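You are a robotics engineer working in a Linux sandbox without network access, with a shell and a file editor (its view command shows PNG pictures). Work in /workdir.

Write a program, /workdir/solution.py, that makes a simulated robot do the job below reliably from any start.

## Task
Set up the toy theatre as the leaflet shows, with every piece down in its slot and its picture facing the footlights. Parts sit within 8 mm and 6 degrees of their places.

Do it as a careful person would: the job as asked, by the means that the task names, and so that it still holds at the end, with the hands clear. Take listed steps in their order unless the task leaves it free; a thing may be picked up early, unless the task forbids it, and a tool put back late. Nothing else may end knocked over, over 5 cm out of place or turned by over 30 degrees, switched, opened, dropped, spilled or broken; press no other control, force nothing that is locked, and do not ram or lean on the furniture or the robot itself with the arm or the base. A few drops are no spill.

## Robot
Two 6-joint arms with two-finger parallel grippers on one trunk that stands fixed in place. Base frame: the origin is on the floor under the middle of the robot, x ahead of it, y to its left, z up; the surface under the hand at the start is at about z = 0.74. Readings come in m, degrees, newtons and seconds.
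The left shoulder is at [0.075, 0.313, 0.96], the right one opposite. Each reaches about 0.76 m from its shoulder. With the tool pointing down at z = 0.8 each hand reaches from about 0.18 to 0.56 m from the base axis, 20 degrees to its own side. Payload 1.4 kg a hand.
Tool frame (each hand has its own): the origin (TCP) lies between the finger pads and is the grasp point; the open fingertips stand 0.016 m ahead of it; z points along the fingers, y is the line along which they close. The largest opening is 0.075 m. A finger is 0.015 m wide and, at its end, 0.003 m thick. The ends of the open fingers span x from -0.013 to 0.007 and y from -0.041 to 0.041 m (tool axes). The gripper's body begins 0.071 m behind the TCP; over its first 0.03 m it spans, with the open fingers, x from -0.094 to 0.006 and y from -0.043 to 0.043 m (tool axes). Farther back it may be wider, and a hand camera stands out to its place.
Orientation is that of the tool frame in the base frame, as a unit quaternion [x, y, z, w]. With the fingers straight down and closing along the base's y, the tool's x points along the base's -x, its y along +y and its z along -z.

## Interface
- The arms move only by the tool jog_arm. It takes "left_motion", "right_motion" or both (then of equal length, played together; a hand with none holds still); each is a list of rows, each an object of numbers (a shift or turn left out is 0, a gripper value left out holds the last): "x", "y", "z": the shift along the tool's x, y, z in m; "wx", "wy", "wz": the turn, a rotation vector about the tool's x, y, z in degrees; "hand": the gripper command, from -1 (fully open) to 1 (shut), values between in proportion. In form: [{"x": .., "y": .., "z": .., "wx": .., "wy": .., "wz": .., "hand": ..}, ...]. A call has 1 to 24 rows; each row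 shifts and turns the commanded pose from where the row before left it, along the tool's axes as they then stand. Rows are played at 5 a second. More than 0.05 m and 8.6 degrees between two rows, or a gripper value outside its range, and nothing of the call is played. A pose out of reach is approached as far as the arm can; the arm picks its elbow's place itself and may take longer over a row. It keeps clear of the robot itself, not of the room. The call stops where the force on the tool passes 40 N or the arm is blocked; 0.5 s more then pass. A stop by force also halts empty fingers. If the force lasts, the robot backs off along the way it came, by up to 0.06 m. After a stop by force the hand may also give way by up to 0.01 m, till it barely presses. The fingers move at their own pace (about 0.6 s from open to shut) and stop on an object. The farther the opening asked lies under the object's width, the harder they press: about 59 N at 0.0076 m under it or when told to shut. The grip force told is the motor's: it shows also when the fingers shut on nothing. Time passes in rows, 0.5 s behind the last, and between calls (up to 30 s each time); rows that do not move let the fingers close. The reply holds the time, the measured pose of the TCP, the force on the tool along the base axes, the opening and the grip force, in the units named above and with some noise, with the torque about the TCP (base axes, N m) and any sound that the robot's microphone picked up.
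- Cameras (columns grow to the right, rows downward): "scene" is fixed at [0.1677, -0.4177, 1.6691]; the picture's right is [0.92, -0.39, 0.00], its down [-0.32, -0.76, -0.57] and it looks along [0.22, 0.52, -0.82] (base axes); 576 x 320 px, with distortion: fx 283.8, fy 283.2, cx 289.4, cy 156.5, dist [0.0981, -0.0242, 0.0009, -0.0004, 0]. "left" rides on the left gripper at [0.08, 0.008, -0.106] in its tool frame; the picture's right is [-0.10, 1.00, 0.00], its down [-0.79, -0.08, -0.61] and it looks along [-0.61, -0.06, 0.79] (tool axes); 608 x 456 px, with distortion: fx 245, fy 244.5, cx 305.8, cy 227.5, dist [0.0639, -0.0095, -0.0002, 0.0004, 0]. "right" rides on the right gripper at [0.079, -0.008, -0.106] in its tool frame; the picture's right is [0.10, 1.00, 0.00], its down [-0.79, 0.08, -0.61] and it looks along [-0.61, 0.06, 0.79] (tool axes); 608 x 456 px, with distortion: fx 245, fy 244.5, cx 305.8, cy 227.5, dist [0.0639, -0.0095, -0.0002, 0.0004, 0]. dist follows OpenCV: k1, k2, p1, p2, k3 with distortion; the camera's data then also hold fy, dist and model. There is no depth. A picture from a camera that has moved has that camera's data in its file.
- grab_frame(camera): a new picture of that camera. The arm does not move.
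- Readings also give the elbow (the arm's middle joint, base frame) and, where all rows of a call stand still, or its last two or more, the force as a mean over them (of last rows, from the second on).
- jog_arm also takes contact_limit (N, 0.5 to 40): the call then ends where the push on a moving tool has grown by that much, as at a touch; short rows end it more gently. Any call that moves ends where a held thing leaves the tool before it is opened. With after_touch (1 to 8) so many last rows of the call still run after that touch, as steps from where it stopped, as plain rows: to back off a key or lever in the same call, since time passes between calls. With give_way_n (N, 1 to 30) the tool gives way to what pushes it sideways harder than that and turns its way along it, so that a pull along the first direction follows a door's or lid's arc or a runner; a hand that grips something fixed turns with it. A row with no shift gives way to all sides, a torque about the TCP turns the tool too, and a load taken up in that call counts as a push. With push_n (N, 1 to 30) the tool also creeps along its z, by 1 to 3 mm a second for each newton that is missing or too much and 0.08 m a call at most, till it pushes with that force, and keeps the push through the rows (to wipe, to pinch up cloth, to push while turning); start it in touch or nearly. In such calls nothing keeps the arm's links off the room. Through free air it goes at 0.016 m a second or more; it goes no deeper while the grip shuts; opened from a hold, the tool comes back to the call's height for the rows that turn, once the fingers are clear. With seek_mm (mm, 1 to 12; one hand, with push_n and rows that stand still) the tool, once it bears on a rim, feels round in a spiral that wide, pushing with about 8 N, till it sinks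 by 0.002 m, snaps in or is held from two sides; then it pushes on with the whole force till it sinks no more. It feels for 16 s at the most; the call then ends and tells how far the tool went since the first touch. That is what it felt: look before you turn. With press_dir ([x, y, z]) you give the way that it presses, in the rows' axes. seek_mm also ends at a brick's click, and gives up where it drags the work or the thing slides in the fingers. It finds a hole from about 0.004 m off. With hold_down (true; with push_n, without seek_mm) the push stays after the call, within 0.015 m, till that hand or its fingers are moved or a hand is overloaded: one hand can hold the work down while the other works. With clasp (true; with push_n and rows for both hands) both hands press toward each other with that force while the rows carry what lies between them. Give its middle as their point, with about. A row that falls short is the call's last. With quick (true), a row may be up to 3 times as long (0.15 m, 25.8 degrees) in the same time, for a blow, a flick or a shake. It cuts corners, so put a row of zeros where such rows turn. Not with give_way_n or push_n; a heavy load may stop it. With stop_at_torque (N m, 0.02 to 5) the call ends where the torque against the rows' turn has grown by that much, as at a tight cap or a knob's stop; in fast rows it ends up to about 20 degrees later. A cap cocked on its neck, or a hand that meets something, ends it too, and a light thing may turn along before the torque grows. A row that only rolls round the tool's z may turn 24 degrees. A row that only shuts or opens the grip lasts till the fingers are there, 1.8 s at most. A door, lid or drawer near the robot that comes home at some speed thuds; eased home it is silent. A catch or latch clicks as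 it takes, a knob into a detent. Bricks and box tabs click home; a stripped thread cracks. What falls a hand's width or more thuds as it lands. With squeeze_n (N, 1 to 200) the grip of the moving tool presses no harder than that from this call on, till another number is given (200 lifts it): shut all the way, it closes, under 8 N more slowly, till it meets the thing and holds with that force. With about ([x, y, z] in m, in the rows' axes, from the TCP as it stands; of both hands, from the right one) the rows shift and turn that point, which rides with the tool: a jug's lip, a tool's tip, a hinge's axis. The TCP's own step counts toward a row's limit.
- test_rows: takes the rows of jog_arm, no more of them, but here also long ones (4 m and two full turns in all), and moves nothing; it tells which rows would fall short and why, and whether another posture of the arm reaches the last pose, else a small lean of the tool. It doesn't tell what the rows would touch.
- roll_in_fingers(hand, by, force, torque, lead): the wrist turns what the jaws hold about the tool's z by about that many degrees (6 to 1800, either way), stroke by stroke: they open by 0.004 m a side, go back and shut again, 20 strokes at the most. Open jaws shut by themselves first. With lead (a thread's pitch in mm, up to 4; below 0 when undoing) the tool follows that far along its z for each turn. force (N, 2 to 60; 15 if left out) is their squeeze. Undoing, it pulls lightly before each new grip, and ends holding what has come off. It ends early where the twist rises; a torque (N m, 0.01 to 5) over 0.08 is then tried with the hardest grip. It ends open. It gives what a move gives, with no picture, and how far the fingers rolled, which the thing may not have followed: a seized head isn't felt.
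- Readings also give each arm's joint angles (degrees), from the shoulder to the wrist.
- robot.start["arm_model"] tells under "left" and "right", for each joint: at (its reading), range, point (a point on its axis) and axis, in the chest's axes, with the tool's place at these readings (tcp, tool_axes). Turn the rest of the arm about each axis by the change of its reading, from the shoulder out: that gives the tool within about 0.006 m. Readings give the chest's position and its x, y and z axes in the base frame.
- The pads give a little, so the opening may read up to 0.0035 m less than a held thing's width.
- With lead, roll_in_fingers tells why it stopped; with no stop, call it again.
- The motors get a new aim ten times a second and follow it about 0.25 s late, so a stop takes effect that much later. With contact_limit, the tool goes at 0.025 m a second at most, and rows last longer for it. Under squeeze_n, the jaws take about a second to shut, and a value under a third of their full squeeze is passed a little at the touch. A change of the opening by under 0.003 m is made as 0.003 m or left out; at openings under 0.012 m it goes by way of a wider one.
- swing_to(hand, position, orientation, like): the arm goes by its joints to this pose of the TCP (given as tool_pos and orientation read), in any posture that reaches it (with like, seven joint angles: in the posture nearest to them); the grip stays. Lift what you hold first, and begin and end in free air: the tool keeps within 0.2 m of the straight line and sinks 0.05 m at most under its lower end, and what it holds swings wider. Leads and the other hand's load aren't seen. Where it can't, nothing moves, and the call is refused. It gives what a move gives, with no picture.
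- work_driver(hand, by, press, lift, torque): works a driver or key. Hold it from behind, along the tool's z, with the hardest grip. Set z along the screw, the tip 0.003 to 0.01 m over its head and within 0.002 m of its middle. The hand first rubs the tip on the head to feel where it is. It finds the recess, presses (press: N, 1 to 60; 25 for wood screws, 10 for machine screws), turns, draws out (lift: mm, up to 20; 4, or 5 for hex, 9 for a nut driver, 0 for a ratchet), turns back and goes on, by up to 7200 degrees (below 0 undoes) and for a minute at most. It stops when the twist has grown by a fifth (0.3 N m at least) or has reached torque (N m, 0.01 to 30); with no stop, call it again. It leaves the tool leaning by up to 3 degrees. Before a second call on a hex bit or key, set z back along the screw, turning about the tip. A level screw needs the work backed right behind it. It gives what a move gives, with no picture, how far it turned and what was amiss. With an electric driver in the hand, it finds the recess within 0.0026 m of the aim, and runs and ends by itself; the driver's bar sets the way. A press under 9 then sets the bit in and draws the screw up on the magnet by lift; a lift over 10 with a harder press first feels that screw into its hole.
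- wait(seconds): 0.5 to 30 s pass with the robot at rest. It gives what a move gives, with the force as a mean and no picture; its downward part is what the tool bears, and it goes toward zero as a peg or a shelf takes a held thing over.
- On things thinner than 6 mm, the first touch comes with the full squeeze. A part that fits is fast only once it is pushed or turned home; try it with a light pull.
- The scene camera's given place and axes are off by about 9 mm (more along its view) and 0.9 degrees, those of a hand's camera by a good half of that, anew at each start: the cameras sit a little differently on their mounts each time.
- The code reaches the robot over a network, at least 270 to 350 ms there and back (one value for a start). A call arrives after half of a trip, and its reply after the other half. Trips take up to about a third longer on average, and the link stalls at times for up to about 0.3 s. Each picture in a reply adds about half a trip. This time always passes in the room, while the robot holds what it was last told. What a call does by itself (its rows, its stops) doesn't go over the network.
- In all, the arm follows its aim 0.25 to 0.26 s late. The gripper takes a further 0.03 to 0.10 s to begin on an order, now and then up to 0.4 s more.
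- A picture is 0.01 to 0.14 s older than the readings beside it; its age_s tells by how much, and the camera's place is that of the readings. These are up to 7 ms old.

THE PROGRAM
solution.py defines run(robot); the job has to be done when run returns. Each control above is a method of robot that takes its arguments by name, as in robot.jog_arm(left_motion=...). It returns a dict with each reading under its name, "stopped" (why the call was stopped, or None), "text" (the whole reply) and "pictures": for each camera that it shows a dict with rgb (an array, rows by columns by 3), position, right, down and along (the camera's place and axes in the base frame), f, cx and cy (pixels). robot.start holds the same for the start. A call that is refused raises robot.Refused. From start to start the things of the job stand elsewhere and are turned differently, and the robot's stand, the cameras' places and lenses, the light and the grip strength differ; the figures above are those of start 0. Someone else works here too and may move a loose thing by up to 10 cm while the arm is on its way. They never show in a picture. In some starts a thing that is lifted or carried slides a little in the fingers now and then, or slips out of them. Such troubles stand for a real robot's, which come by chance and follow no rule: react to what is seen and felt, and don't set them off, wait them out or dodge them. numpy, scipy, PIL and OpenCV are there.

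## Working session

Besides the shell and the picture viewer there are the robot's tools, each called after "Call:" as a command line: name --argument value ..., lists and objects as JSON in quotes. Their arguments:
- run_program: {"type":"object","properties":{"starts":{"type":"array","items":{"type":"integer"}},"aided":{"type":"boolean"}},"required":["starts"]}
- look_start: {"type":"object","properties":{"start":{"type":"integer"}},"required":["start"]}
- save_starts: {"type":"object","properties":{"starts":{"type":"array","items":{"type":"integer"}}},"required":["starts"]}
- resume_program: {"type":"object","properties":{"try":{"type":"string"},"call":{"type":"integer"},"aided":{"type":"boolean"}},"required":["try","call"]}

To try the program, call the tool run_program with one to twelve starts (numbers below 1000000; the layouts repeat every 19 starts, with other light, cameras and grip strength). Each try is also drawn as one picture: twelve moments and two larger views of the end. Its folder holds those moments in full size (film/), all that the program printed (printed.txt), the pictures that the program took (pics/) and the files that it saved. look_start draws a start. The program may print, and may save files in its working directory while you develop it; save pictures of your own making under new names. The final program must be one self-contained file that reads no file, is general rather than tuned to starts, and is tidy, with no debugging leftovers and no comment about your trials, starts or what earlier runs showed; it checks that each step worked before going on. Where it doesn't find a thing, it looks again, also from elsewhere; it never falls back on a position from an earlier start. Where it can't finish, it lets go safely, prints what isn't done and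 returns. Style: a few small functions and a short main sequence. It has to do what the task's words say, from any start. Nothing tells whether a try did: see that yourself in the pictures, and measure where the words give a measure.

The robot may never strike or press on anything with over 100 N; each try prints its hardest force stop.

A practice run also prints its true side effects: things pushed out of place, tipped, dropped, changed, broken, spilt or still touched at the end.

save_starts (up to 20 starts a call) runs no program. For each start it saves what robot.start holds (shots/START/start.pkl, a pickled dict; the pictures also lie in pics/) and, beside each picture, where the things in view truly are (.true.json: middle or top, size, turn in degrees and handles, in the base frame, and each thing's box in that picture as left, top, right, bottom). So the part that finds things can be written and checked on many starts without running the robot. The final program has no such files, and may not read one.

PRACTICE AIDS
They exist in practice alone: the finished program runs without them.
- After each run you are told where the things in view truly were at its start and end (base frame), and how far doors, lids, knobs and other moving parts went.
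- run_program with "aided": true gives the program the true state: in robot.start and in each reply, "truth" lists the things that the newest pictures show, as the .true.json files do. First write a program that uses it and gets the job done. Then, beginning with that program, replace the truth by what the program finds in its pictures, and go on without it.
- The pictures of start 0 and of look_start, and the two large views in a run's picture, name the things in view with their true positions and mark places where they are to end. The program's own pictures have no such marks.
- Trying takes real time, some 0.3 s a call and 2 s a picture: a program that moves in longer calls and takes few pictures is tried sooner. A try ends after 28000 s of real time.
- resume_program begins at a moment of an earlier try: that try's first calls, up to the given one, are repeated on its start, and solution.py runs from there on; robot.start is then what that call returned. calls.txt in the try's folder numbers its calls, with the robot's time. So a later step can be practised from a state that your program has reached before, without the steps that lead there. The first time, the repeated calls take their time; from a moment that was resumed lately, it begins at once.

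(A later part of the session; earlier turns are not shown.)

```bash
cd /workdir && cat src/40_vision.py src/50_motion.py
```

```text
# ---------------------------------------------------------------- matching drawings to pictures

TONES = np.array([[0.2, 0.2, 0.2], [1, -1, 0], [0.4, 0.4, -0.8]], np.float32)
PROFILE = np.arange(-3.5, 4)
SHARP_STEP = np.array([-0.5, -0.2, 0.45, 0.7, 0.45, -0.2, -0.5])
DIRECTIONS = 12
RING = np.exp(np.arange(12) * np.pi / 6 * 1j).view(float).reshape(-1, 2)


def tones(rgb):
    """Lightness, redness and yellowness, whose steps don't depend on exposure or colour cast."""
    return np.log(np.maximum(rgb, 0) + 25) @ TONES.T


def blurred(profiles, pixels):
    kernel = np.exp(-0.5 * ((PROFILE[:, None] - PROFILE) / pixels) ** 2)
    return kernel / kernel.sum(1, keepdims=True) @ profiles


def pick(image, spots):
    """Interpolated values at an array of (column, row) spots."""
    spots = spots.astype(np.float32).reshape(len(spots), -1, 2)
    return cv2.remap(image, spots[..., 0], spots[..., 1], cv2.INTER_LINEAR, borderMode=cv2.BORDER_REPLICATE)


class View:
    """An undistorted picture, with the frame of the camera that took it."""

    def __init__(self, picture, frame):
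        self.frame, self.maps, self.shares = frame, {}, {}
        self.focal, self.centre = np.array([picture['f'], picture['fy']]), np.array([picture['cx'], picture['cy']])
        lens = np.array([[picture['f'], 0, picture['cx']], [0, picture['fy'], picture['cy']], [0, 0, 1]])
        self.size = np.array(picture['rgb'].shape[1::-1])
        across, down = cv2.initUndistortRectifyMap(lens, np.array(picture['dist'], float), None, lens, tuple(self.size), cv2.CV_32FC1)
        self.rgb = cv2.remap(np.float32(picture['rgb']), across, down, cv2.INTER_CUBIC)
        self.tones = tones(self.rgb)
        self.clear = np.uint8((across > 4) & (across < self.size[0] - 5) & (down > 4) & (down < self.size[1] - 5))
        self.clear[[0, -1]] = self.clear[:, [0, -1]] = 0

    def project(self, points):
        """Spots of points given in the camera's axes."""
        return points[..., :2] / np.maximum(points[..., 2:], 0.01) * self.focal + self.centre

    def spots(self, points):
        """Spots of points given in the base's axes."""
        return self.project(carried(inverse(self.frame.pose()), points))

    def rays(self, spots):
        flat = (spots.reshape(-1, 2) - self.centre) / self.focal
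        return np.c_[flat, np.ones(len(flat))] @ self.frame.pose()[:3, :3].T

    def cells(self, spots):
        cells = np.clip(spots + 0.5, 0, self.size - 1).astype(np.int32)
        return cells[..., 1] * self.size[0] + cells[..., 0]

    def shows(self, spots):
        return self.clear.ravel()[self.cells(spots)] > 0

    def in_sight(self, points, reach=np.inf):
        """Which points (base axes) lie in the picture, no farther off than some reach, and behind no known thing."""
        camera = self.frame.pose()
        rays = points - camera[:3, 3]
        depth = rays @ camera[:3, 2]
        return self.shows(self.spots(points)) & (depth > 0.05) & (depth < reach) & (self.frame.scene.cast(camera[:3, 3], rays)[0] > 0.999)

    def cover(self, centres, radii):
        """Leaves out the parts of the picture that lie behind these balls."""
        for point, radius in zip(carried(inverse(self.frame.pose()), centres), radii):
            if point[2] > 0 and norm(point) > radius:
                aside = unit(np.cross(point, [0, 1, 0]))
                ring = RING @ [aside, unit(np.cross(point, aside))] * (radius / np.sqrt(1 - (radius / norm(point)) ** 2) + 2 * MM)
                cv2.fillPoly(self.clear, [cv2.convexHull(np.int32(self.project(point + ring)))], 0)

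    def cover_fingers(self, gap):
        """Leaves out the camera's own fingers and gripper."""
        back = inverse(self.frame.local)
        roots = np.array([(-0.09, gap / 2, -0.072), (0.007, gap / 2 + 0.026, -0.06), (0.007, gap / 2 + 0.026, -0.072)])
        body = np.array([(x, y, z) for x in (-0.09, 0.007) for y in (-0.066, 0.066) for z in (-0.06, -0.1)])
        one, other = finger_outlines(gap)
        for part in (np.vstack([one, roots]), np.vstack([other, roots * [1, -1, 1]]), body):
            hull = cv2.convexHull(np.int32(self.project(carried(back, part))))
            cv2.fillPoly(self.clear, [hull], 0)
            cv2.polylines(self.clear, [hull], True, 0, 9)

    def accept(self, fit):
        """Learns from a fit, and notes how well each thing in it matched. The first thing stands for them all."""
        self.frame.scene.accept(fit.error, fit.covariance)
        for i, thing in enumerate(fit.edges.things):
            weights = fit.edges.weights * (fit.edges.owner == i)
            if weights.sum() > 8:
                self.shares[thing] = np.average(fit.good, weights=weights)
        self.shares[fit.edges.things[0]] = fit.share

    def judge(self, fit, least):
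        """Accepts a fit in which a least share of the edges match; of any other it only notes that share."""
        self.shares[fit.edges.things[0]] = fit.share
        if fit.share > least:
            self.accept(fit)

    def steps_near(self, reach):
        """For each direction and tone, and for steps in any tone, the strongest step of that kind within some pixels."""
        if reach not in self.maps:
            soft = cv2.GaussianBlur(self.tones, (0, 0), 0.8)
            across, down = (cv2.Sobel(soft, cv2.CV_32F, *order, scale=1 / 8) * self.clear[..., None] for order in ((1, 0), (0, 1)))
            size = across ** 2 + down ** 2 + 1e-9
            disc = cv2.getStructuringElement(cv2.MORPH_ELLIPSE, (2 * reach + 1,) * 2)
            maps = []
            for angle in np.arange(DIRECTIONS) * 2 * np.pi / DIRECTIONS:
                step = across * np.float32(np.cos(angle)) + down * np.float32(np.sin(angle))
                step *= step ** 2 / size > 0.8
                kinds = np.uint8(np.clip(np.dstack([step, cv2.transform(np.abs(step), np.ones((1, 3)))]) * 1000, 0, 255))
                maps.append(np.moveaxis(cv2.dilate(kinds, disc), -1, 0).reshape(4, -1))
            self.maps[reach] = np.array(maps).ravel()
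        return self.maps[reach]


class Edges:
    """Points on the edges of some things that a view should show, with the steps in tone expected across them.

    Between bare wood and metal the light decides the step. Such edges are `plain`: any sharp step will do for them.
    """

    def __init__(self, view, things, spacing=3.0):
        self.view, self.things, self.scene = view, things, view.frame.scene
        lines = [thing.shape.edges((inverse(thing.pose()) @ view.frame.pose())[:3, 3]) for thing in things]
        self.owner = np.concatenate([np.full(len(points), i) for i, (points, _) in enumerate(lines)])
        self.own_points, ways = (np.vstack(x) for x in zip(*lines))
        points = self.points()
        self.spots = view.project(points)
        course = view.project(self.points(ways * 0.001)) - self.spots
        self.normals = unit(course[:, ::-1] * [1, -1])
        self.steps, self.plain, self.weights = np.zeros((len(points), 7, 3)), np.zeros(len(points), bool), np.zeros(len(points))
        seen = (points[:, 2] > 0.03) & view.shows(self.spots)
        self.keep(seen & (np.diff(np.floor(np.cumsum(norm(course) * seen) / spacing), prepend=0) > 0))
        if len(self.owner):
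            self.expect()

    def __len__(self):
        return len(self.owner)

    def keep(self, chosen):
        for name in ('owner', 'own_points', 'spots', 'normals', 'steps', 'plain', 'weights'):
            setattr(self, name, getattr(self, name)[chosen])

    def points(self, shift=0):
        """The points in the camera's axes, as things stand now."""
        back = inverse(self.view.frame.pose())
        poses = np.array([back @ thing.pose() for thing in self.things])[self.owner]
        return np.einsum('nij,nj->ni', poses[:, :3, :3], self.own_points + shift) + poses[:, :3, 3]

    def inks(self):
        """The inks across each edge, and whether the edge itself is in plain sight."""
        rays = self.view.rays(self.spots[:, None] + PROFILE[:, None] * self.normals[:, None])
        depth, ink = (x.reshape(len(self), -1) for x in self.scene.cast(self.view.frame.pose()[:3, 3], rays))
        own = self.points()[:, 2]
        return ink, (depth[:, 3:5].max(1) > own * 0.985) & (depth[:, 3:5].min(1) > own * 0.95)

    def expect(self):
        ink, in_sight = self.inks()
        grey = PALETTE[ink] @ np.array([[0.3], [0.59], [0.11]])
        colours = blurred(grey, 0.85) + blurred(PALETTE[ink] - grey, 1.4)
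        self.steps = np.diff(tones(colours), axis=1) * np.exp(-np.arange(-3, 4) ** 2 / 10)[:, None]
        shiny = np.array([thing.shape is LAMP for thing in self.things])[self.owner]
        self.plain = np.isin(ink, UNPAINTED).all(1) | (ink == INK['unknown']).any(1) | shiny
        self.weights = np.where(self.plain, 0.5, np.clip(norm(self.steps[:, 3]) / 0.12, 0, 1) ** 2)
        self.keep(in_sight & (ink[:, 3] != ink[:, 4]) & (self.weights > 0.06))

    def drift(self):
        """How each point moves in the camera's axes, and its spot in the picture, with the scene's errors."""
        camera, points = self.view.frame.pose(), self.points()
        against = self.view.frame.twists()
        twists = np.array([adjoint(inverse(camera)) @ (thing.twists() - against) for thing in self.things])[self.owner]
        moves = twists[:, :3] + np.cross(twists[:, 3:], points[:, :, None], axis=1)
        slopes = moves[:, :2] - (points[:, :2] / points[:, 2:])[..., None] * moves[:, 2:]
        return moves, slopes * (self.view.focal / points[:, 2:])[..., None]

    def match(self, reach):
        """For each point: how far along its normal the expected step lies in the picture, and whether it was found."""
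        spots = self.view.project(self.points())
        offsets = np.arange(-reach - 4.5, reach + 5)
        line = spots[:, None] + offsets[:, None] * self.normals[:, None]
        aside = self.normals[:, None, ::-1] * [1, -1]
        steps = np.diff(sum(pick(self.view.tones, line + k * aside) for k in (-1, 0, 1)) / 3, axis=1)
        windows = np.lib.stride_tricks.sliding_window_view(steps, 7, axis=1)
        size = (self.steps ** 2).sum((1, 2))[:, None] + 1e-12
        gain = np.einsum('nsct,ntc->ns', windows, self.steps) / size
        likeness = gain / np.sqrt((windows ** 2 @ np.exp(-np.arange(-3, 4) ** 2 / 5)).sum(2) / size + 0.08)
        middle = windows[self.plain][..., 3]
        sharp = np.clip((windows[self.plain] @ SHARP_STEP * unit(middle)).sum(-1), 0, 1.5 * norm(middle))
        gain[self.plain], likeness[self.plain] = sharp, sharp / (sharp + 0.012)
        before, at, after = gain[:, :-2], gain[:, 1:-1], gain[:, 2:]
        shifts = np.arange(-reach, reach + 1)
        merit = np.where((at >= before) & (at >= after) & (at < 4), likeness[:, 1:-1], 0)
        best = np.arange(len(self)), np.argmax(merit - 0.25 * np.abs(shifts) / reach, 1)
        fine = 0.5 * (after - before)[best] / np.maximum((2 * at - before - after)[best], 1e-6)
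        return shifts[best[1]] + np.clip(fine, -1, 1), merit[best] > 0.68


class FingerEdges(Edges):
    """The outline of a camera's own open fingers."""

    def inks(self):
        return np.tile(np.where(PROFILE > 0, INK['pine'], INK['finger']), (len(self), 1)), np.ones(len(self), bool)


def hunt(edges, tries=1500, count=1):
    """Corrections, among those that the uncertainty allows, under which the edges fall near steps of their kind."""
    scene, view = edges.scene, edges.view
    few = RNG.permutation(len(edges))[:160]
    points, steps = edges.points()[few], np.c_[edges.steps[few, 3] * ~edges.plain[few, None], 0.09 * edges.plain[few]]
    moves, slopes = (x[few] for x in edges.drift())
    sizes, ways = np.linalg.eigh(scene.covariance)
    root = ways * np.sqrt(np.maximum(sizes, 0))
    _, pixels, modes = np.linalg.svd(slopes.reshape(-1, len(root)) @ root / np.sqrt(len(few)), full_matrices=False)
    modes, pixels = root @ modes[pixels > 0.7].T, pixels[pixels > 0.7]
    if not len(pixels) or pixels[0] < 1.2:
        return [0 * scene.error]
    moves = np.float32(moves @ modes).reshape(-1, len(pixels)).T
    heading = np.arctan2(edges.normals[few, 1], edges.normals[few, 0])[:, None] + np.pi * (steps < 0)
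    layers = (np.round(heading * DIRECTIONS / (2 * np.pi)).astype(np.int32) % DIRECTIONS * 4 + np.arange(4)) * view.clear.size
    enough = np.float32(np.minimum(450 * np.abs(steps), 150) + 1)
    weights = np.float32(steps ** 2 / (steps ** 2).sum(1, keepdims=True) / enough)
    guesses = RNG.standard_normal((tries, len(pixels)))
    for reach in [r for r in (7, 7, 4, 4, 2, 2) if r < 1.7 * pixels[0] or r == 2]:
        cells = view.cells(view.project(np.float32(points) + (np.float32(guesses) @ moves).reshape(len(guesses), -1, 3)))
        found = (np.minimum(view.steps_near(reach)[cells[..., None] + layers], enough) * weights).sum(2)
        scores = ((found - 0.35) * view.clear.ravel()[cells]) @ edges.weights[few] / edges.weights[few].sum() - 0.003 * (guesses ** 2).sum(1)
        ranked = guesses[np.argsort(-scores)]
        best = ranked[:40]
        guesses = np.vstack([best, np.repeat(best, 20, 0) + RNG.standard_normal((800, len(pixels))) * np.minimum(0.6, 0.6 * reach / pixels)])
    chosen = []
    for guess in ranked[:200]:
        if len(chosen) < count and all(norm((guess - other) * pixels) > 8 for other in chosen):
            chosen.append(guess)
    return [modes @ guess for guess in chosen]


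def refine(view, things, start, kind=Edges):
    """Fits things to a view from a trial correction on. Tells how many of their edge points then match; absorbs nothing."""
    scene = view.frame.scene
    scene.error, fit = start, None
    for reaches in ((5, 3), (3, 2, 2)):
        edges = kind(view, things)
        if len(edges) < 12:
            fit = None
            break
        for reach in reaches:
            shifts, found = edges.match(reach)
            slopes = np.einsum('na,nas->ns', edges.normals, edges.drift()[1])
            noise = 1 + edges.plain + (0.7 * MM * view.focal[0] / edges.points()[:, 2]) ** 2
            error = scene.error
            for _ in range(3):
                left = shifts - slopes @ (error - scene.error)
                error, covariance = scene.solve(slopes, shifts, found / noise / (1 + (left / (0.45 * reach)) ** 2) ** 2)
            scene.error = error
        fit = SimpleNamespace(error=error, covariance=covariance, edges=edges, good=found & (np.abs(left) < 0.7 + 0.3 * np.sqrt(noise)))
        fit.share, fit.merit = np.average(fit.good, weights=edges.weights), (fit.good - 0.35) @ edges.weights
    scene.error = 0 * start
    return fit


def best_fit(view, things, tries=1500, count=1, kind=Edges):
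    edges = kind(view, things)
    if len(edges) < 12:
        return None
    fits = [refine(view, things, start, kind) for start in hunt(edges, tries, count)]
    return max((fit for fit in fits if fit), key=lambda fit: fit.merit, default=None)


def best_match(view, thing, axes, doubts, enough):
    """Fits a thing under growing doubts about its pose, till a share of its edges match. To have moved farther takes more proof."""
    scene = view.frame.scene
    before, best = scene.state(), None
    for deviation in doubts:
        if best is None or best.share < enough:
            thing.doubt(deviation, axes)
            fit = best_fit(view, scene.with_riders(thing), count=3 if deviation.any() else 1)
            scene.restore(before)
            if fit and (best is None or fit.merit > best.merit + 3 + 0.1 * fit.edges.weights.sum()):
                best = fit
    return best


# ---------------------------------------------------------------- moving an arm

AJAR = 0.017
BACK_OFF = rigid((0, 0, -0.035))


class Trouble(Exception):
    """A step didn't go as planned."""


class Servo:
    """Each joint rests short of its command by a bias and a friction band; both are learnt from move to move."""

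    def __init__(self):
        self.values = np.c_[np.zeros(6), [0.3, 0.8, 0.4, 0.3, 0.4, 0.5]] * DEG
        self.covariance = np.tile(np.diag([0.4, 0.07]) ** 2, (6, 1, 1)) * DEG ** 2

    def lead(self, ways):
        return self.values[:, 0] + self.values[:, 1] * ways

    def doubt(self, deviation):
        self.covariance[:, 0, 0] += deviation ** 2

    def learn(self, ways, short, scatter):
        slopes = np.c_[np.ones(6), ways]
        gain = np.einsum('jab,jb->ja', self.covariance, slopes)
        total = (gain * slopes).sum(1) + (scatter + 0.5 * (1 - np.abs(ways)) * self.values[:, 1]) ** 2
        self.values = self.values + gain * ((short - self.lead(ways)) / total)[:, None]
        self.covariance = self.covariance - gain[:, :, None] * gain[:, None] / total[:, None, None]


class Arm:
    def __init__(self, robot, scene, side):
        self.robot, self.scene, self.side = robot, scene, side
        self.link = Linkage(scene, side, read_posture(side, robot.start))
        self.camera = Frame(scene, self.link, camera_mount(side), spread(np.array([3, 3, 8]), 0.3))
        self.servo, self.aim = Servo(), self.link.q
        self.reading, self.load, self.setbacks, self.calibrated = robot.start, None, 0, False

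    @property
    def q(self):
        return self.link.q

    @property
    def gap(self):
        return self.reading[self.side + '_finger_gap']

    def grip(self):
        """The tool's pose in the axes of its load, and the load's width."""
        return inverse(self.load.local), self.gap + MM

    def pose(self, q=None):
        """True tool poses at read postures."""
        return self.link.foot.pose() @ tool_pose(self.side, (self.q if q is None else q) + self.link.offsets())

    def reach(self, poses):
        """Read postures for true tool poses."""
        return joint_angles(self.side, inverse(self.link.foot.pose()) @ poses) - self.link.offsets()

    def room(self, q):
        return np.minimum(joint_room(q), joint_room(q + self.link.offsets()))

    def balls(self, q=None, gap=None):
        centres, radii = arm_balls(self.side, (self.q if q is None else q) + self.link.offsets(), self.gap if gap is None else gap)
        return carried(self.link.foot.pose(), centres), radii

    def jog(self, rows, may_stop=False, **options):
        try:
            self.reading = self.robot.jog_arm(**{self.side + '_motion': rows}, **options)
        except self.robot.Refused as refusal:
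            raise Trouble(f'a move was refused: {refusal}')
        self.link.went_to(read_posture(self.side, self.reading))
        if self.reading['stopped'] or 'out of reach' in self.reading['text']:
            self.lose_aim()
            if not may_stop:
                raise Trouble(f'the {self.side} arm was stopped: {self.reading["stopped"] or "out of reach"}')

    def lose_aim(self):
        self.aim = self.q
        self.servo.doubt(0.5 * DEG)

    def follow(self, postures, free=True, **options):
        """Goes through the postures, one a row. Joints are led by what their friction holds back."""
        postures = np.vstack([self.q, postures])
        ways, aims = np.zeros(6), [self.aim]
        for before, after in zip(postures, postures[1:]):
            ways = np.clip(ways + (after - before) / (0.1 * DEG), -1, 1)
            aims.append(np.clip(after + self.servo.lead(ways), JOINT_LOW + 0.3 * DEG, JOINT_HIGH - 0.3 * DEG))
        rows = [row for a, b in zip(aims, aims[1:]) for row in self.rows(a, b)]
        for first in range(0, len(rows), 24):
            self.jog(rows[first:first + 24], **options)
        self.aim = aims[-1]
        self.servo.doubt(0.05 * DEG)
        if free:
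            self.servo.learn(ways, self.aim - self.q, 0.25 * DEG + 0.25 * min(norm(postures[-1] - postures[-2]), DEG))

    def rows(self, a, b):
        step = twist_between(tool_pose(self.side, a), tool_pose(self.side, b))
        if norm(step[:3]) > 0.049 or norm(step[3:]) > 8.4 * DEG:
            return self.rows(a, (a + b) / 2) + self.rows((a + b) / 2, b)
        return [dict(zip(('x', 'y', 'z', 'wx', 'wy', 'wz'), map(float, [*step[:3], *step[3:] / DEG])))]

    def line(self, goals, step=0.008, **options):
        """Takes the tool in straight lines through true poses."""
        poses = [self.pose()]
        for goal in np.reshape(goals, (-1, 4, 4)):
            start, way = poses[-1], twist_between(poses[-1], goal)
            count = int(max(norm(way[:3]), 0.15 * norm(way[3:])) / step) + 1
            poses += [start @ rigid(way[:3] * t, way[3:] * t) for t in np.arange(1, count + 1) / count]
        postures = self.reach(np.array(poses[1:]))
        if joint_room(postures).min() < min(-1 * DEG, joint_room(self.q)):
            raise Trouble(f'a short move is beyond the {self.side} arm')
        self.follow(postures, **options)

    def set_gap(self, gap):
        self.jog([{'hand': float(1 - 2 * min(gap / OPEN, 1))}])

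    def release(self):
        """Opens the fingers, and draws them back if the arm has room for that."""
        self.load = None
        self.set_gap(self.gap + MM + AJAR)
        self.servo.doubt(0.15 * DEG)
        if self.room(self.reach(self.pose() @ BACK_OFF)) > 0:
            self.line(self.pose() @ BACK_OFF, 0.006)
```

```bash
cd /workdir && cat src/60_paths.py src/70_looking.py
```

```text
# ---------------------------------------------------------------- free ways

MARGIN = 0.025


def shifted(poses, shift):
    out = np.array(poses)
    out[..., :3, 3] += shift
    return out


class NoWay(Trouble):
    """No free way was found."""


def gap_between(balls, other_balls):
    return (cdist(balls[0].reshape(-1, 3), other_balls[0]) - balls[1][:, None] - other_balls[1]).min()


class Space:
    """How far an arm, with what it holds, stays from everything else."""

    def __init__(self, arm, other=None, gap=None, without=None, also=None):
        """`also` is a second posture of the other arm to keep clear of. A thing that is left out isn't carried either."""
        self.arm, self.gap, self.extra, self.others = arm, arm.gap if gap is None else gap, None, None
        if arm.load and arm.load is not without:
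            points, radii = arm.load.shape.balls()
            self.extra = carried(arm.load.local, points), radii
        self.solids = [(thing.shape, thing.pose()) for thing in arm.scene.things.values() if thing not in (without, arm.load)] + [STAND, POLE]
        if other:
            centres, radii = Space(other).balls(np.array([other.q] if also is None else [other.q, also]))
            self.others = centres.reshape(-1, 3), np.tile(radii, len(centres))
            self.screen = other.balls(other.q if also is None else also)

    def balls(self, q):
        centres, radii = self.arm.balls(q, self.gap)
        if self.extra is None:
            return centres, radii
        poses = self.arm.pose(q)
        held = self.extra[0] @ np.swapaxes(poses[:, :3, :3], 1, 2) + poses[:, None, :3, 3]
        return np.concatenate([centres, held], 1), np.r_[radii, self.extra[1]]

    def gaps(self, q, cap=MARGIN * 1.6):
        """For each posture and ball, its distance from the nearest obstacle, up to a cap."""
        centres, radii = self.balls(np.atleast_2d(q))
        points, sizes = centres.reshape(-1, 3), np.tile(radii, len(centres))
        low, high = self.arm.scene.table.room()
        gaps = np.minimum(np.minimum(points - low, high - points).min(1) - sizes, cap)
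        for shape, pose in self.solids:
            local = (points - pose[:3, 3]) @ pose[:3, :3]
            near = np.flatnonzero(np.maximum(shape.low - local, local - shape.high).max(1) < sizes + cap)
            gaps[near] = np.minimum(gaps[near], shape.distance(local[near]) - sizes[near])
        if self.others is not None:
            near = np.flatnonzero(np.maximum(self.others[0].min(0) - points, points - self.others[0].max(0)).max(1) < sizes + cap + 0.05)
            gaps[near] = np.minimum(gaps[near], (cdist(points[near], self.others[0]) - self.others[1]).min(1) - sizes[near])
        gaps = gaps.reshape(len(centres), -1)
        hand = len(hand_balls(0))
        tips = np.r_[np.arange(0, hand, 5), hand - 1, np.arange(hand + LINK_BALLS, len(radii), 2)]
        links = hand + np.arange(3, LINK_BALLS)
        own = norm(centres[:, tips, None] - centres[:, None, links]) - radii[links] - radii[tips, None]
        gaps[:, tips] = np.minimum(gaps[:, tips], own.min(2) + 0.01)
        return gaps

    def clearance(self, q):
        q = np.atleast_2d(q)
        return np.concatenate([self.gaps(q[i:i + 400]).min(1) for i in range(0, len(q), 400)] or [[]])


LEVERS = np.array([0.5, 0.5, 0.45, 0.35, 0.25, 0.2])


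def between(a, b, step=0.012):
    count = int(norm((b - a) * LEVERS) / step) + 1
    return a + (b - a) * (np.arange(1, count + 1) / count)[:, None]


def way_out(space, q):
    """Small steps from a tight place into the open, always away from what is nearest."""
    arm, path = space.arm, [q]
    gaps = space.gaps(q)[0]
    for _ in range(45):
        if gaps.min() >= MARGIN:
            break
        shifts = 0.008 * unit(np.vstack([UP, -arm.pose(path[-1])[:3, 2], RNG.standard_normal((50, 3)) + 0.5 * UP]))
        tries = np.vstack([arm.reach(shifted(np.tile(arm.pose(path[-1]), (len(shifts), 1, 1)), shifts)),
                           path[-1] + 0.01 * unit(RNG.standard_normal((30, 6))) / LEVERS])
        tries = tries[(arm.room(tries) > min(2 * DEG, arm.room(path[-1]))) & (norm((tries - path[-1]) * LEVERS) < 0.05)]
        if not len(tries):
            break
        options = space.gaps(tries)
        crowding = (np.maximum(1.4 * MARGIN - np.vstack([options, gaps]), 0) ** 3).sum(1)
        crowding[:-1][options.min(1) < gaps.min() - 0.5 * MM] = np.inf
        best = np.argmin(crowding)
        if best == len(tries):
            break
        path.append(tries[best])
        gaps = options[best]
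    return path, gaps.min()


def connect(space, start, goal, margin, rounds):
    """Grows two random trees of postures until they meet."""
    def grow(tree, target):
        nearest = int(np.argmin(norm((np.array([q for q, _ in tree]) - target) * LEVERS)))
        steps = between(tree[nearest][0], target, 0.02)
        count = int(np.argmin(np.r_[(space.clearance(steps) >= margin) & (joint_room(steps) >= room), False]))
        for q in steps[:count][::-5][::-1]:
            tree.append((q, nearest))
            nearest = len(tree) - 1
        return count == len(steps), nearest

    def trace(tree, index):
        return [] if index is None else trace(tree, tree[index][1]) + [tree[index][0]]

    trees, target = ([(start, None)], [(goal, None)]), start
    room = min(0, joint_room(start), joint_room(goal))
    for turn in range(rounds):
        one, other = trees[turn % 2], trees[1 - turn % 2]
        mine = grow(one, target)[1]
        met, theirs = grow(other, one[mine][0])
        if met:
            path = trace(one, mine) + trace(other, theirs)[::-1]
            return path[::-1] if turn % 2 else path
        middle = start + (goal - start) * RNG.uniform() + np.array([0, -15, -10, 0, 0, 0]) * DEG
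        target = np.clip(middle + RNG.standard_normal(6) * RNG.uniform(8, 45) * DEG, JOINT_LOW + 5 * DEG, JOINT_HIGH - 5 * DEG)
    return None


def find_path(space, start, goal):
    """Closely spaced postures from start to goal that keep as far from things as the two ends allow."""
    (leave, left), (arrive, arrived) = way_out(space, start), way_out(space, goal)
    for margin, rounds in ((min(0.9 * MARGIN, left, arrived) - MM, 300), (min(0.5 * MARGIN, left, arrived) - 2 * MM, 1000)):
        middle = connect(space, leave[-1], arrive[-1], max(margin, 3 * MM), rounds)
        if middle:
            break
    else:
        raise NoWay(f'no free way for the {space.arm.side} arm')
    ends = [(q, clear - MM) for q, clear in zip((start, goal), space.clearance([start, goal]))]
    corners = leave + middle + arrive[::-1]
    path, at = [], 0
    while at < len(corners) - 1:
        for ahead in np.unique(np.geomspace(1, len(corners) - 1 - at, 12).round().astype(int))[::-1] + at:
            steps = between(corners[at], corners[ahead], 0.008)
            need = np.min([clear + 0.15 * norm((steps - q) * LEVERS) for q, clear in ends] + [np.full(len(steps), margin)], 0)
            if ahead == at + 1 or ((space.clearance(steps) >= need) & (joint_room(steps) >= min(0, joint_room(start)))).all():
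                break
        path, at = path + list(steps), ahead


def kept_low(space, path):
    """Straightens stretches of a path at random, so that the load goes no higher than it has to."""
    def heights(q):
        return (arm.pose(q) @ arm.load.local)[:, 2] @ np.r_[arm.load.shape.middle, 1] - TABLE_Z

    def steps(q):
        return norm(np.diff(q, axis=0) * LEVERS)

    def bulge(values):
        return RNG.choice([0.2, 0.5, 1]) * (values - np.linspace(values[0], values[-1], len(values)))

    arm, path, clear = space.arm, path.copy(), space.clearance(path)
    for turn in range(3 * len(path) * (len(path) > 4)):
        stretch = slice(*np.sort(RNG.choice(len(path), 2, replace=False)) + [0, 1])
        old = path[stretch]
        new = old - bulge(old) if turn % 2 else arm.reach(shifted(arm.pose(old), -bulge(heights(old))[:, None] * UP))
        gain = steps(old) @ heights(old)[1:] - steps(new) @ heights(new)[1:]
        if gain > 1e-4 and steps(new).max() < 0.015 and (arm.room(new) >= np.minimum(arm.room(old), 4 * DEG) - 1e-6).all():
            gaps = space.clearance(new)
            if (gaps >= np.minimum(clear[stretch], 1.3 * MARGIN) - 1e-6).all():
                path[stretch], clear[stretch] = new, gaps
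    return path


def travel(arm, other, goal):
    """Takes an arm to a posture by a free way; the more slowly the nearer it passes things, and gently with a load."""
    space = Space(arm, other)
    path = find_path(space, arm.q, goal)
    if arm.load:
        path = kept_low(space, path)
    pace = np.clip(1.2 * space.clearance(path), 0.012, 0.03 if arm.load else 0.045)
    pace = np.min([np.roll(pace, k) for k in range(-3, 4)], 0)
    pace[-3:] = np.minimum(pace[-3:], 0.02)
    time = np.r_[0, np.cumsum(norm(np.diff(np.vstack([arm.q, path]), axis=0) * LEVERS) / pace)]
    rows = np.linspace(0, time[-1], int(time[-1]) + 2)[1:]
    arm.follow(np.array([np.interp(rows, time, np.r_[arm.q[j], path[:, j]]) for j in range(6)]).T)



# ---------------------------------------------------------------- looking

IN_SLOT = spread([0.5, 0.3, 0.3], [0.8, 0.3, 0.4])
LEVEL = spread(0.3, 0.05)
LIKELY = {'stage': (0.43, 0.05, np.arange(0, 360, 20)), 'left holder': (0.42, 0.39, np.arange(-130, -49, 20)),
          'right holder': (0.42, -0.3, np.arange(-130, -49, 20)), 'leaflet': (0.66, 0.03, [-105, -90, -75])}
NUDGES = sliding(0, 0), sliding(8, 4)
SLIPS = [spread([shift, 0, shift], [0, turn, 0]) for shift, turn in ((0.7, 0.8), (4, 6), (8, 18))]
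BULB_HEIGHTS = {TABLE_Z: LAMP.PEG + LAMP.BULB, **{TABLE_Z - BOARDS[name].back: LAMP.BULB for name in ('stage', *HOLDERS)}}
BARE = UNPAINTED + [INK['oak_side'], INK['hole']]


def calibrate_mount(arm, view):
    """Finds where a hand's camera sits from where it sees the open fingers."""
    outlines = finger_outlines(arm.gap)
    lines = along_lines(np.vstack([x[:-1] for x in outlines]), np.vstack([x[1:] for x in outlines]), 0.7 * MM)
    fingers = SimpleNamespace(shape=SimpleNamespace(edges=lambda eye: lines), pose=arm.link.pose, twists=arm.link.twists)
    fit = best_fit(view, [fingers], count=3, kind=FingerEdges)
    if fit and fit.share > 0.5:
        arm.scene.accept(fit.error, fit.covariance)
    return bool(fit and fit.share > 0.5)


def put_loose(scene, name, pose):
    """Puts a thing at a pose of its own. A holder that is new comes with its pieces."""
    new = name not in scene.things
    thing = scene.place(name, SHAPES[name], None, pose, LEVEL)
    for piece_name, piece in CUTOUTS.items():
        if new and piece.stock[0] == name:
            scene.place(piece_name, piece.shape, thing, standing(*piece.stock[1:]), IN_SLOT)
    return thing


def search(view, name, poses, deviation, least, tries=5000):
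    """Searches a view for a loose thing around each of some poses. Keeps the result only if it is convincing."""
    scene = view.frame.scene
    before, best = scene.state(), None
    for pose in poses:
        thing = put_loose(scene, name, pose)
        thing.doubt(deviation, rigid(carried(pose, thing.shape.middle)))
        fit = best_fit(view, scene.with_riders(thing), tries, count=2)
        if fit and (best is None or fit.merit > best[0].merit):
            best = fit, pose
    found = best is not None and best[0].share > 0.68 and best[0].merit > least
    if found:
        put_loose(scene, name, best[1])
        view.accept(best[0])
    else:
        scene.restore(before)
    return found


def search_board(view, name):
    """Searches for a board around where it was last seen, or where such boards stand."""
    board = view.frame.scene.things.get(name)
    if board:
        (x, y, _), right = board.pose()[:3, 3], board.pose()[:3, 0]
        turns = np.arctan2(right[1], right[0]) / DEG + np.arange(-30, 31, 15)
    else:
        x, y, turns = LIKELY[name]
    return search(view, name, [board_pose(name, x, y, turn * DEG) for turn in turns], sliding(65, 7), 22 if name == 'leaflet' else 36)


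def ground_level(scene, points):
    """The height of the table, or of the board, under each point."""
    level = np.full(points.shape[:-1], TABLE_Z)
    for board in (scene.things[name] for name in ('stage', *HOLDERS) if name in scene.things):
        over = (np.abs(carried(inverse(board.pose()), points)[..., :2]) < board.shape.high[:2]).all(-1)
        level[over] = TABLE_Z - board.shape.back
    return level


def on_level(eye, rays, z):
    return eye + rays * ((z - eye[2]) / np.minimum(rays[..., 2], -1e-6))[..., None]


def over_ground(scene, points, height):
    return np.c_[points[:, :2], ground_level(scene, points) + height]


def pale_blobs(view):
    """Pale blobs where bare wood should show. For each radius in pixels: their spots, contrasts and the depths of that wood."""
    pale = view.tones @ np.float32([0.25, -1, -0.35])
    for radius in (2.2, 3.2, 4.7, 7, 10):
        core = cv2.GaussianBlur(pale, (0, 0), 0.4 * radius)
        blob = core - cv2.GaussianBlur(pale, (0, 0), 1.5 * radius)
        spots = np.argwhere((blob > 0.06) & (blob == cv2.dilate(blob, np.ones((5, 5)))) & (view.clear > 0))[:, ::-1].astype(float)
        if len(spots):
            around = spots[:, None] + 2.1 * radius * RING
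            contrast = pick(core, spots)[:, 0] - np.percentile(pick(core, around), 75, axis=1)
            depth, inks = view.frame.scene.cast(view.frame.pose()[:3, 3], view.rays(np.concatenate([spots[:, None], around], 1)))
            bare = np.isin(inks, BARE).reshape(len(spots), -1)
            good = bare[:, 0] & (bare.mean(1) > 0.6) & view.shows(around).all(1) & (contrast > 0.13)
            yield radius, spots[good], contrast[good], depth.reshape(bare.shape)[good, 0]


def bulbs(view):
    """What may be bulbs in a view, the plainest first: their contrast, and their place if the footlight stands upright."""
    camera, found = view.frame.pose(), []
    for (radius, spots, contrast, behind), (level, height) in product(pale_blobs(view), BULB_HEIGHTS.items()):
        places = on_level(camera[:3, 3], view.rays(spots), level + height)
        depth = carried(inverse(camera), places)[:, 2].clip(0.01)
        size = view.focal[0] * LAMP.BULB_RADIUS / depth / radius
        good = (size > 0.7) & (size < 1.55) & (depth < behind) & (ground_level(view.frame.scene, places) >= level)
        found += zip(contrast[good], places[good])
    return sorted(found, key=lambda pair: -pair[0])


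def search_lamp(view, name, places):
    """Fits a footlight, standing or lying, to one of the bulbs that a view shows."""
    eye, poses = view.frame.pose()[:3, 3], []
    for place in places:
        level = min(BULB_HEIGHTS, key=lambda level: abs(level + BULB_HEIGHTS[level] - place[2]))
        lying = on_level(eye, place - eye, level + LAMP.RADIUS)
        poses += [rigid(place, (np.pi / 2, 0, 0))] + [rigid(lying, (0, 0, turn * DEG)) for turn in range(0, 360, 20)]
    return search(view, name, [pose @ rigid((0, -LAMP.BULB, 0)) for pose in poses], sliding(3, 8), 7.5, 400)


def viewpoint(space, points, facings, distance):
    """How well a hand's camera can see the points, from one of the ways they face, and the free posture from which it does."""
    def worth(cameras):
        offsets = points - cameras[:, None, :3, 3]
        local = offsets @ cameras[:, :3, :3]
        flat = local[..., :2] / np.maximum(local[..., 2:], 0.001)
        inside = np.clip(8 * np.minimum(0.95 - np.abs(flat[..., 0]), 0.33 - np.abs(flat[..., 1] + 0.5)), 0, 1)
        square = (np.clip(-unit(offsets) @ unit(facings).T, 0, 0.75) / 0.75 * norm(facings)).max(-1)
        return inside * square * np.minimum(distance / norm(offsets), 1), offsets

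    arm, facings, count = space.arm, np.atleast_2d(facings), 30000
    back = unit(facings[RNG.integers(len(facings), size=count)] + 0.7 * RNG.standard_normal((count, 3)) + 0.4 * UP)
    aims = points.mean(0) + (points[RNG.integers(len(points), size=count)] - points.mean(0)) * RNG.uniform(size=(count, 1))
    right = unit(np.cross(back, RNG.standard_normal((count, 3))))
    cameras = np.tile(np.eye(4), (count, 1, 1))
    cameras[:, :3] = np.stack([right, np.cross(right, back), -back, aims + back * distance * RNG.uniform(0.9, 2, (count, 1))], -1)
    postures = np.vstack([arm.q, arm.reach(cameras @ rigid(turn=(-27 * DEG, 0, 0)) @ inverse(arm.camera.local))])
    postures = postures[arm.room(postures) > 6 * DEG][:2500]
    worths, offsets = worth(arm.pose(postures) @ arm.camera.local)
    effort = 1 - 0.12 * norm((postures - arm.q) * LEVERS)
    ranked = np.argsort(-worths.mean(1) * effort)[:1500]
    free = (space.clearance(postures[ranked]) > 1.2 * MARGIN) & (space.balls(postures[ranked])[0][..., 2].min(1) > TABLE_Z + 0.07)
    best = 0, arm.q
    for i in ranked[free]:
        if worths[i].mean() * effort[i] <= best[0]:
            break
        eye, rays = points[0] - offsets[i, 0], offsets[i]
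        seen = worths[i] * (arm.scene.cast(eye, rays)[0] > 0.93) * ~behind_balls(eye, rays, *space.screen)
        best = max(best, (seen.mean() * effort[i], postures[i]), key=lambda option: option[0])
    return best


def behind_balls(eye, rays, centres, radii):
    along = np.clip(rays @ (centres - eye).T / (rays * rays).sum(1)[:, None], 0, 1)
    return (norm(eye + along[..., None] * rays[:, None] - centres) < radii).any(1)


class Workshop:
    """The robot, and all that is known of its surroundings."""

    def __init__(self, robot):
        self.robot, self.scene = robot, Scene()
        self.things, self.table = self.scene.things, self.scene.table
        self.lost, self.homes, self.last_places = set(BOARDS), {}, {}
        self.bulbs, self.visited, self.seen = [], [], np.zeros(len(Table.GRID), bool)
        self.arms = {side: Arm(robot, self.scene, side) for side in SIDES}
        self.mast = Frame(self.scene, None, np.eye(4), np.zeros(6))
        self.overhead = Frame(self.scene, self.mast, np.eye(4), spread([5, 5, 10], 0.6))

    def other(self, arm):
        return next(other for other in self.arms.values() if other is not arm)

    def holding(self, thing):
        return next((arm for arm in self.arms.values() if arm.load is thing), None)

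    def watcher(self, arm):
        """The arm whose camera measures this arm's load: a cutout is seen edge on from the hand that holds it."""
        return arm if arm.load.shape is LAMP else self.other(arm)

    def view(self, camera, picture=None):
        picture = picture or self.robot.grab_frame(camera=camera)['pictures'][camera]
        arm = self.arms.get(camera)
        if arm:
            arm.link.went_to(joint_angles(camera, camera_pose(picture) @ inverse(camera_mount(camera))))
            view = View(picture, arm.camera)
            arm.calibrated = arm.calibrated or (arm.load is None and calibrate_mount(arm, view))
            view.cover_fingers(arm.gap)
        else:
            self.mast.local = camera_pose(picture)
            view = View(picture, self.overhead)
        for other in self.arms.values():
            if other is not arm:
                view.cover(*other.balls())
        return view

    def look(self, camera, picture=None):
        """Takes a picture and learns from it. The view that is returned tells how well each thing matched."""
        view = self.view(camera, picture)
        free = [thing for thing in self.things.values() if thing.parent is None]
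        weights = [Edges(view, self.scene.with_riders(thing)).weights.sum() for thing in free]
        for weight, thing in sorted(zip(weights, free), key=lambda pair: (pair[1].name == 'leaflet', -pair[0])):
            if thing.name == 'leaflet':
                thing.doubt(spread(2, 0.4))
            if weight > 10 and thing.name not in self.lost:
                self.match_loose(view, thing, weight)
        for name in BOARDS:
            if name in self.lost and search_board(view, name):
                self.found(self.things[name])
        for arm in self.arms.values():
            if arm.load and (camera in (self.watcher(arm).side, self.other(arm).side) or camera == arm.side and arm.gap > 0.01):
                self.match_load(view, arm)
        self.table.learn(view)
        if any(name not in self.things for name in LAMPS):
            self.bulbs += bulbs(view)
            self.seen |= view.in_sight(over_ground(self.scene, Table.GRID, 0.012), 0.5)
        return view

    def match_loose(self, view, thing, weight):
        """A board that should be in plain sight and isn't, though no fallen cutout can be hiding it, has been moved."""
        fit = best_match(view, thing, rigid(thing.pose()[:3, 3]), NUDGES[:1 + (weight > 20)], 0.7)
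        if fit:
            view.judge(fit, 0.6)
            if thing.name in BOARDS and weight > 70 and fit.share < 0.45 and all(name in self.things for name in CUTOUTS):
                self.lost.add(thing.name)

    def match_load(self, view, arm):
        fit = best_match(view, arm.load, arm.pose(), SLIPS, 0.8)
        if fit and fit.edges.weights.sum() > (6 if arm.load.shape is LAMP else 25):
            view.judge(fit, 0.55)

    def unseen(self):
        """The free spots that no picture has shown closely enough to find a footlight there."""
        spots = over_ground(self.scene, Table.GRID, 0.012)
        taken = np.any([thing.shape.distance(carried(inverse(thing.pose()), spots)) < 0.012 for thing in self.things.values()], 0)
        return spots[self.table.within_reach() & ~self.seen & ~taken]

    def found(self, board):
        """A board's home is where it stood before the robot slid it, unless someone else has put it elsewhere since."""
        self.lost.remove(board.name)
        if board.name in self.homes and norm(board.pose()[:3, 3] - self.homes[board.name][:3, 3]) > 0.06:
            del self.homes[board.name]

    def lose(self, thing):
        if thing.name in BOARDS:
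            self.lost.add(thing.name)
        else:
            del self.things[thing.name]
            self.last_places[thing.name] = place = carried(thing.pose(), thing.shape.middle)
            self.bulbs, self.visited, self.seen[:] = [(0.4, over_ground(self.scene, place[None], LAMP.BULB)[0])], [], False

    def go(self, arm, q):
        """Takes an arm to a posture. The other one, if it is in the way, makes room first."""
        other = self.other(arm)
        if not other.load and gap_between(Space(arm).balls(q[None]), other.balls()) < 1.2 * MARGIN:
            self.rest(other, q)
        try:
            travel(arm, other, q)
        except NoWay:
            if other.load:
                raise
            self.rest(other, q)
            travel(arm, other, q)

    def rest(self, arm, others_goal=None, swings=(25, 45, 5, -20)):
        """Parks an arm high up on its own side."""
        other = self.other(arm)
        space = Space(arm, other, also=others_goal)
        options = np.array([[SIDES[arm.side] * swing, lift, 100, 70, 0, 0] for lift in (-12, -25) for swing in swings]) * DEG
        travel(arm, other, options[np.argmax(np.minimum(space.clearance(options), 1.5 * MARGIN))])

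    def free_arms(self):
        return [arm for arm in self.arms.values() if arm.load is None]

    def watch(self, arms, points, facings, distance, others_goal=None):
        """Takes the hand that can see some points best to where it does, and looks."""
        options = [(*viewpoint(Space(arm, self.other(arm), also=others_goal), points, facings, distance), arm) for arm in arms]
        _, q, arm = max(options, key=lambda option: option[0])
        if np.abs(q - arm.q).max() > DEG:
            travel(arm, self.other(arm), q)
        return self.look(arm.side)
```

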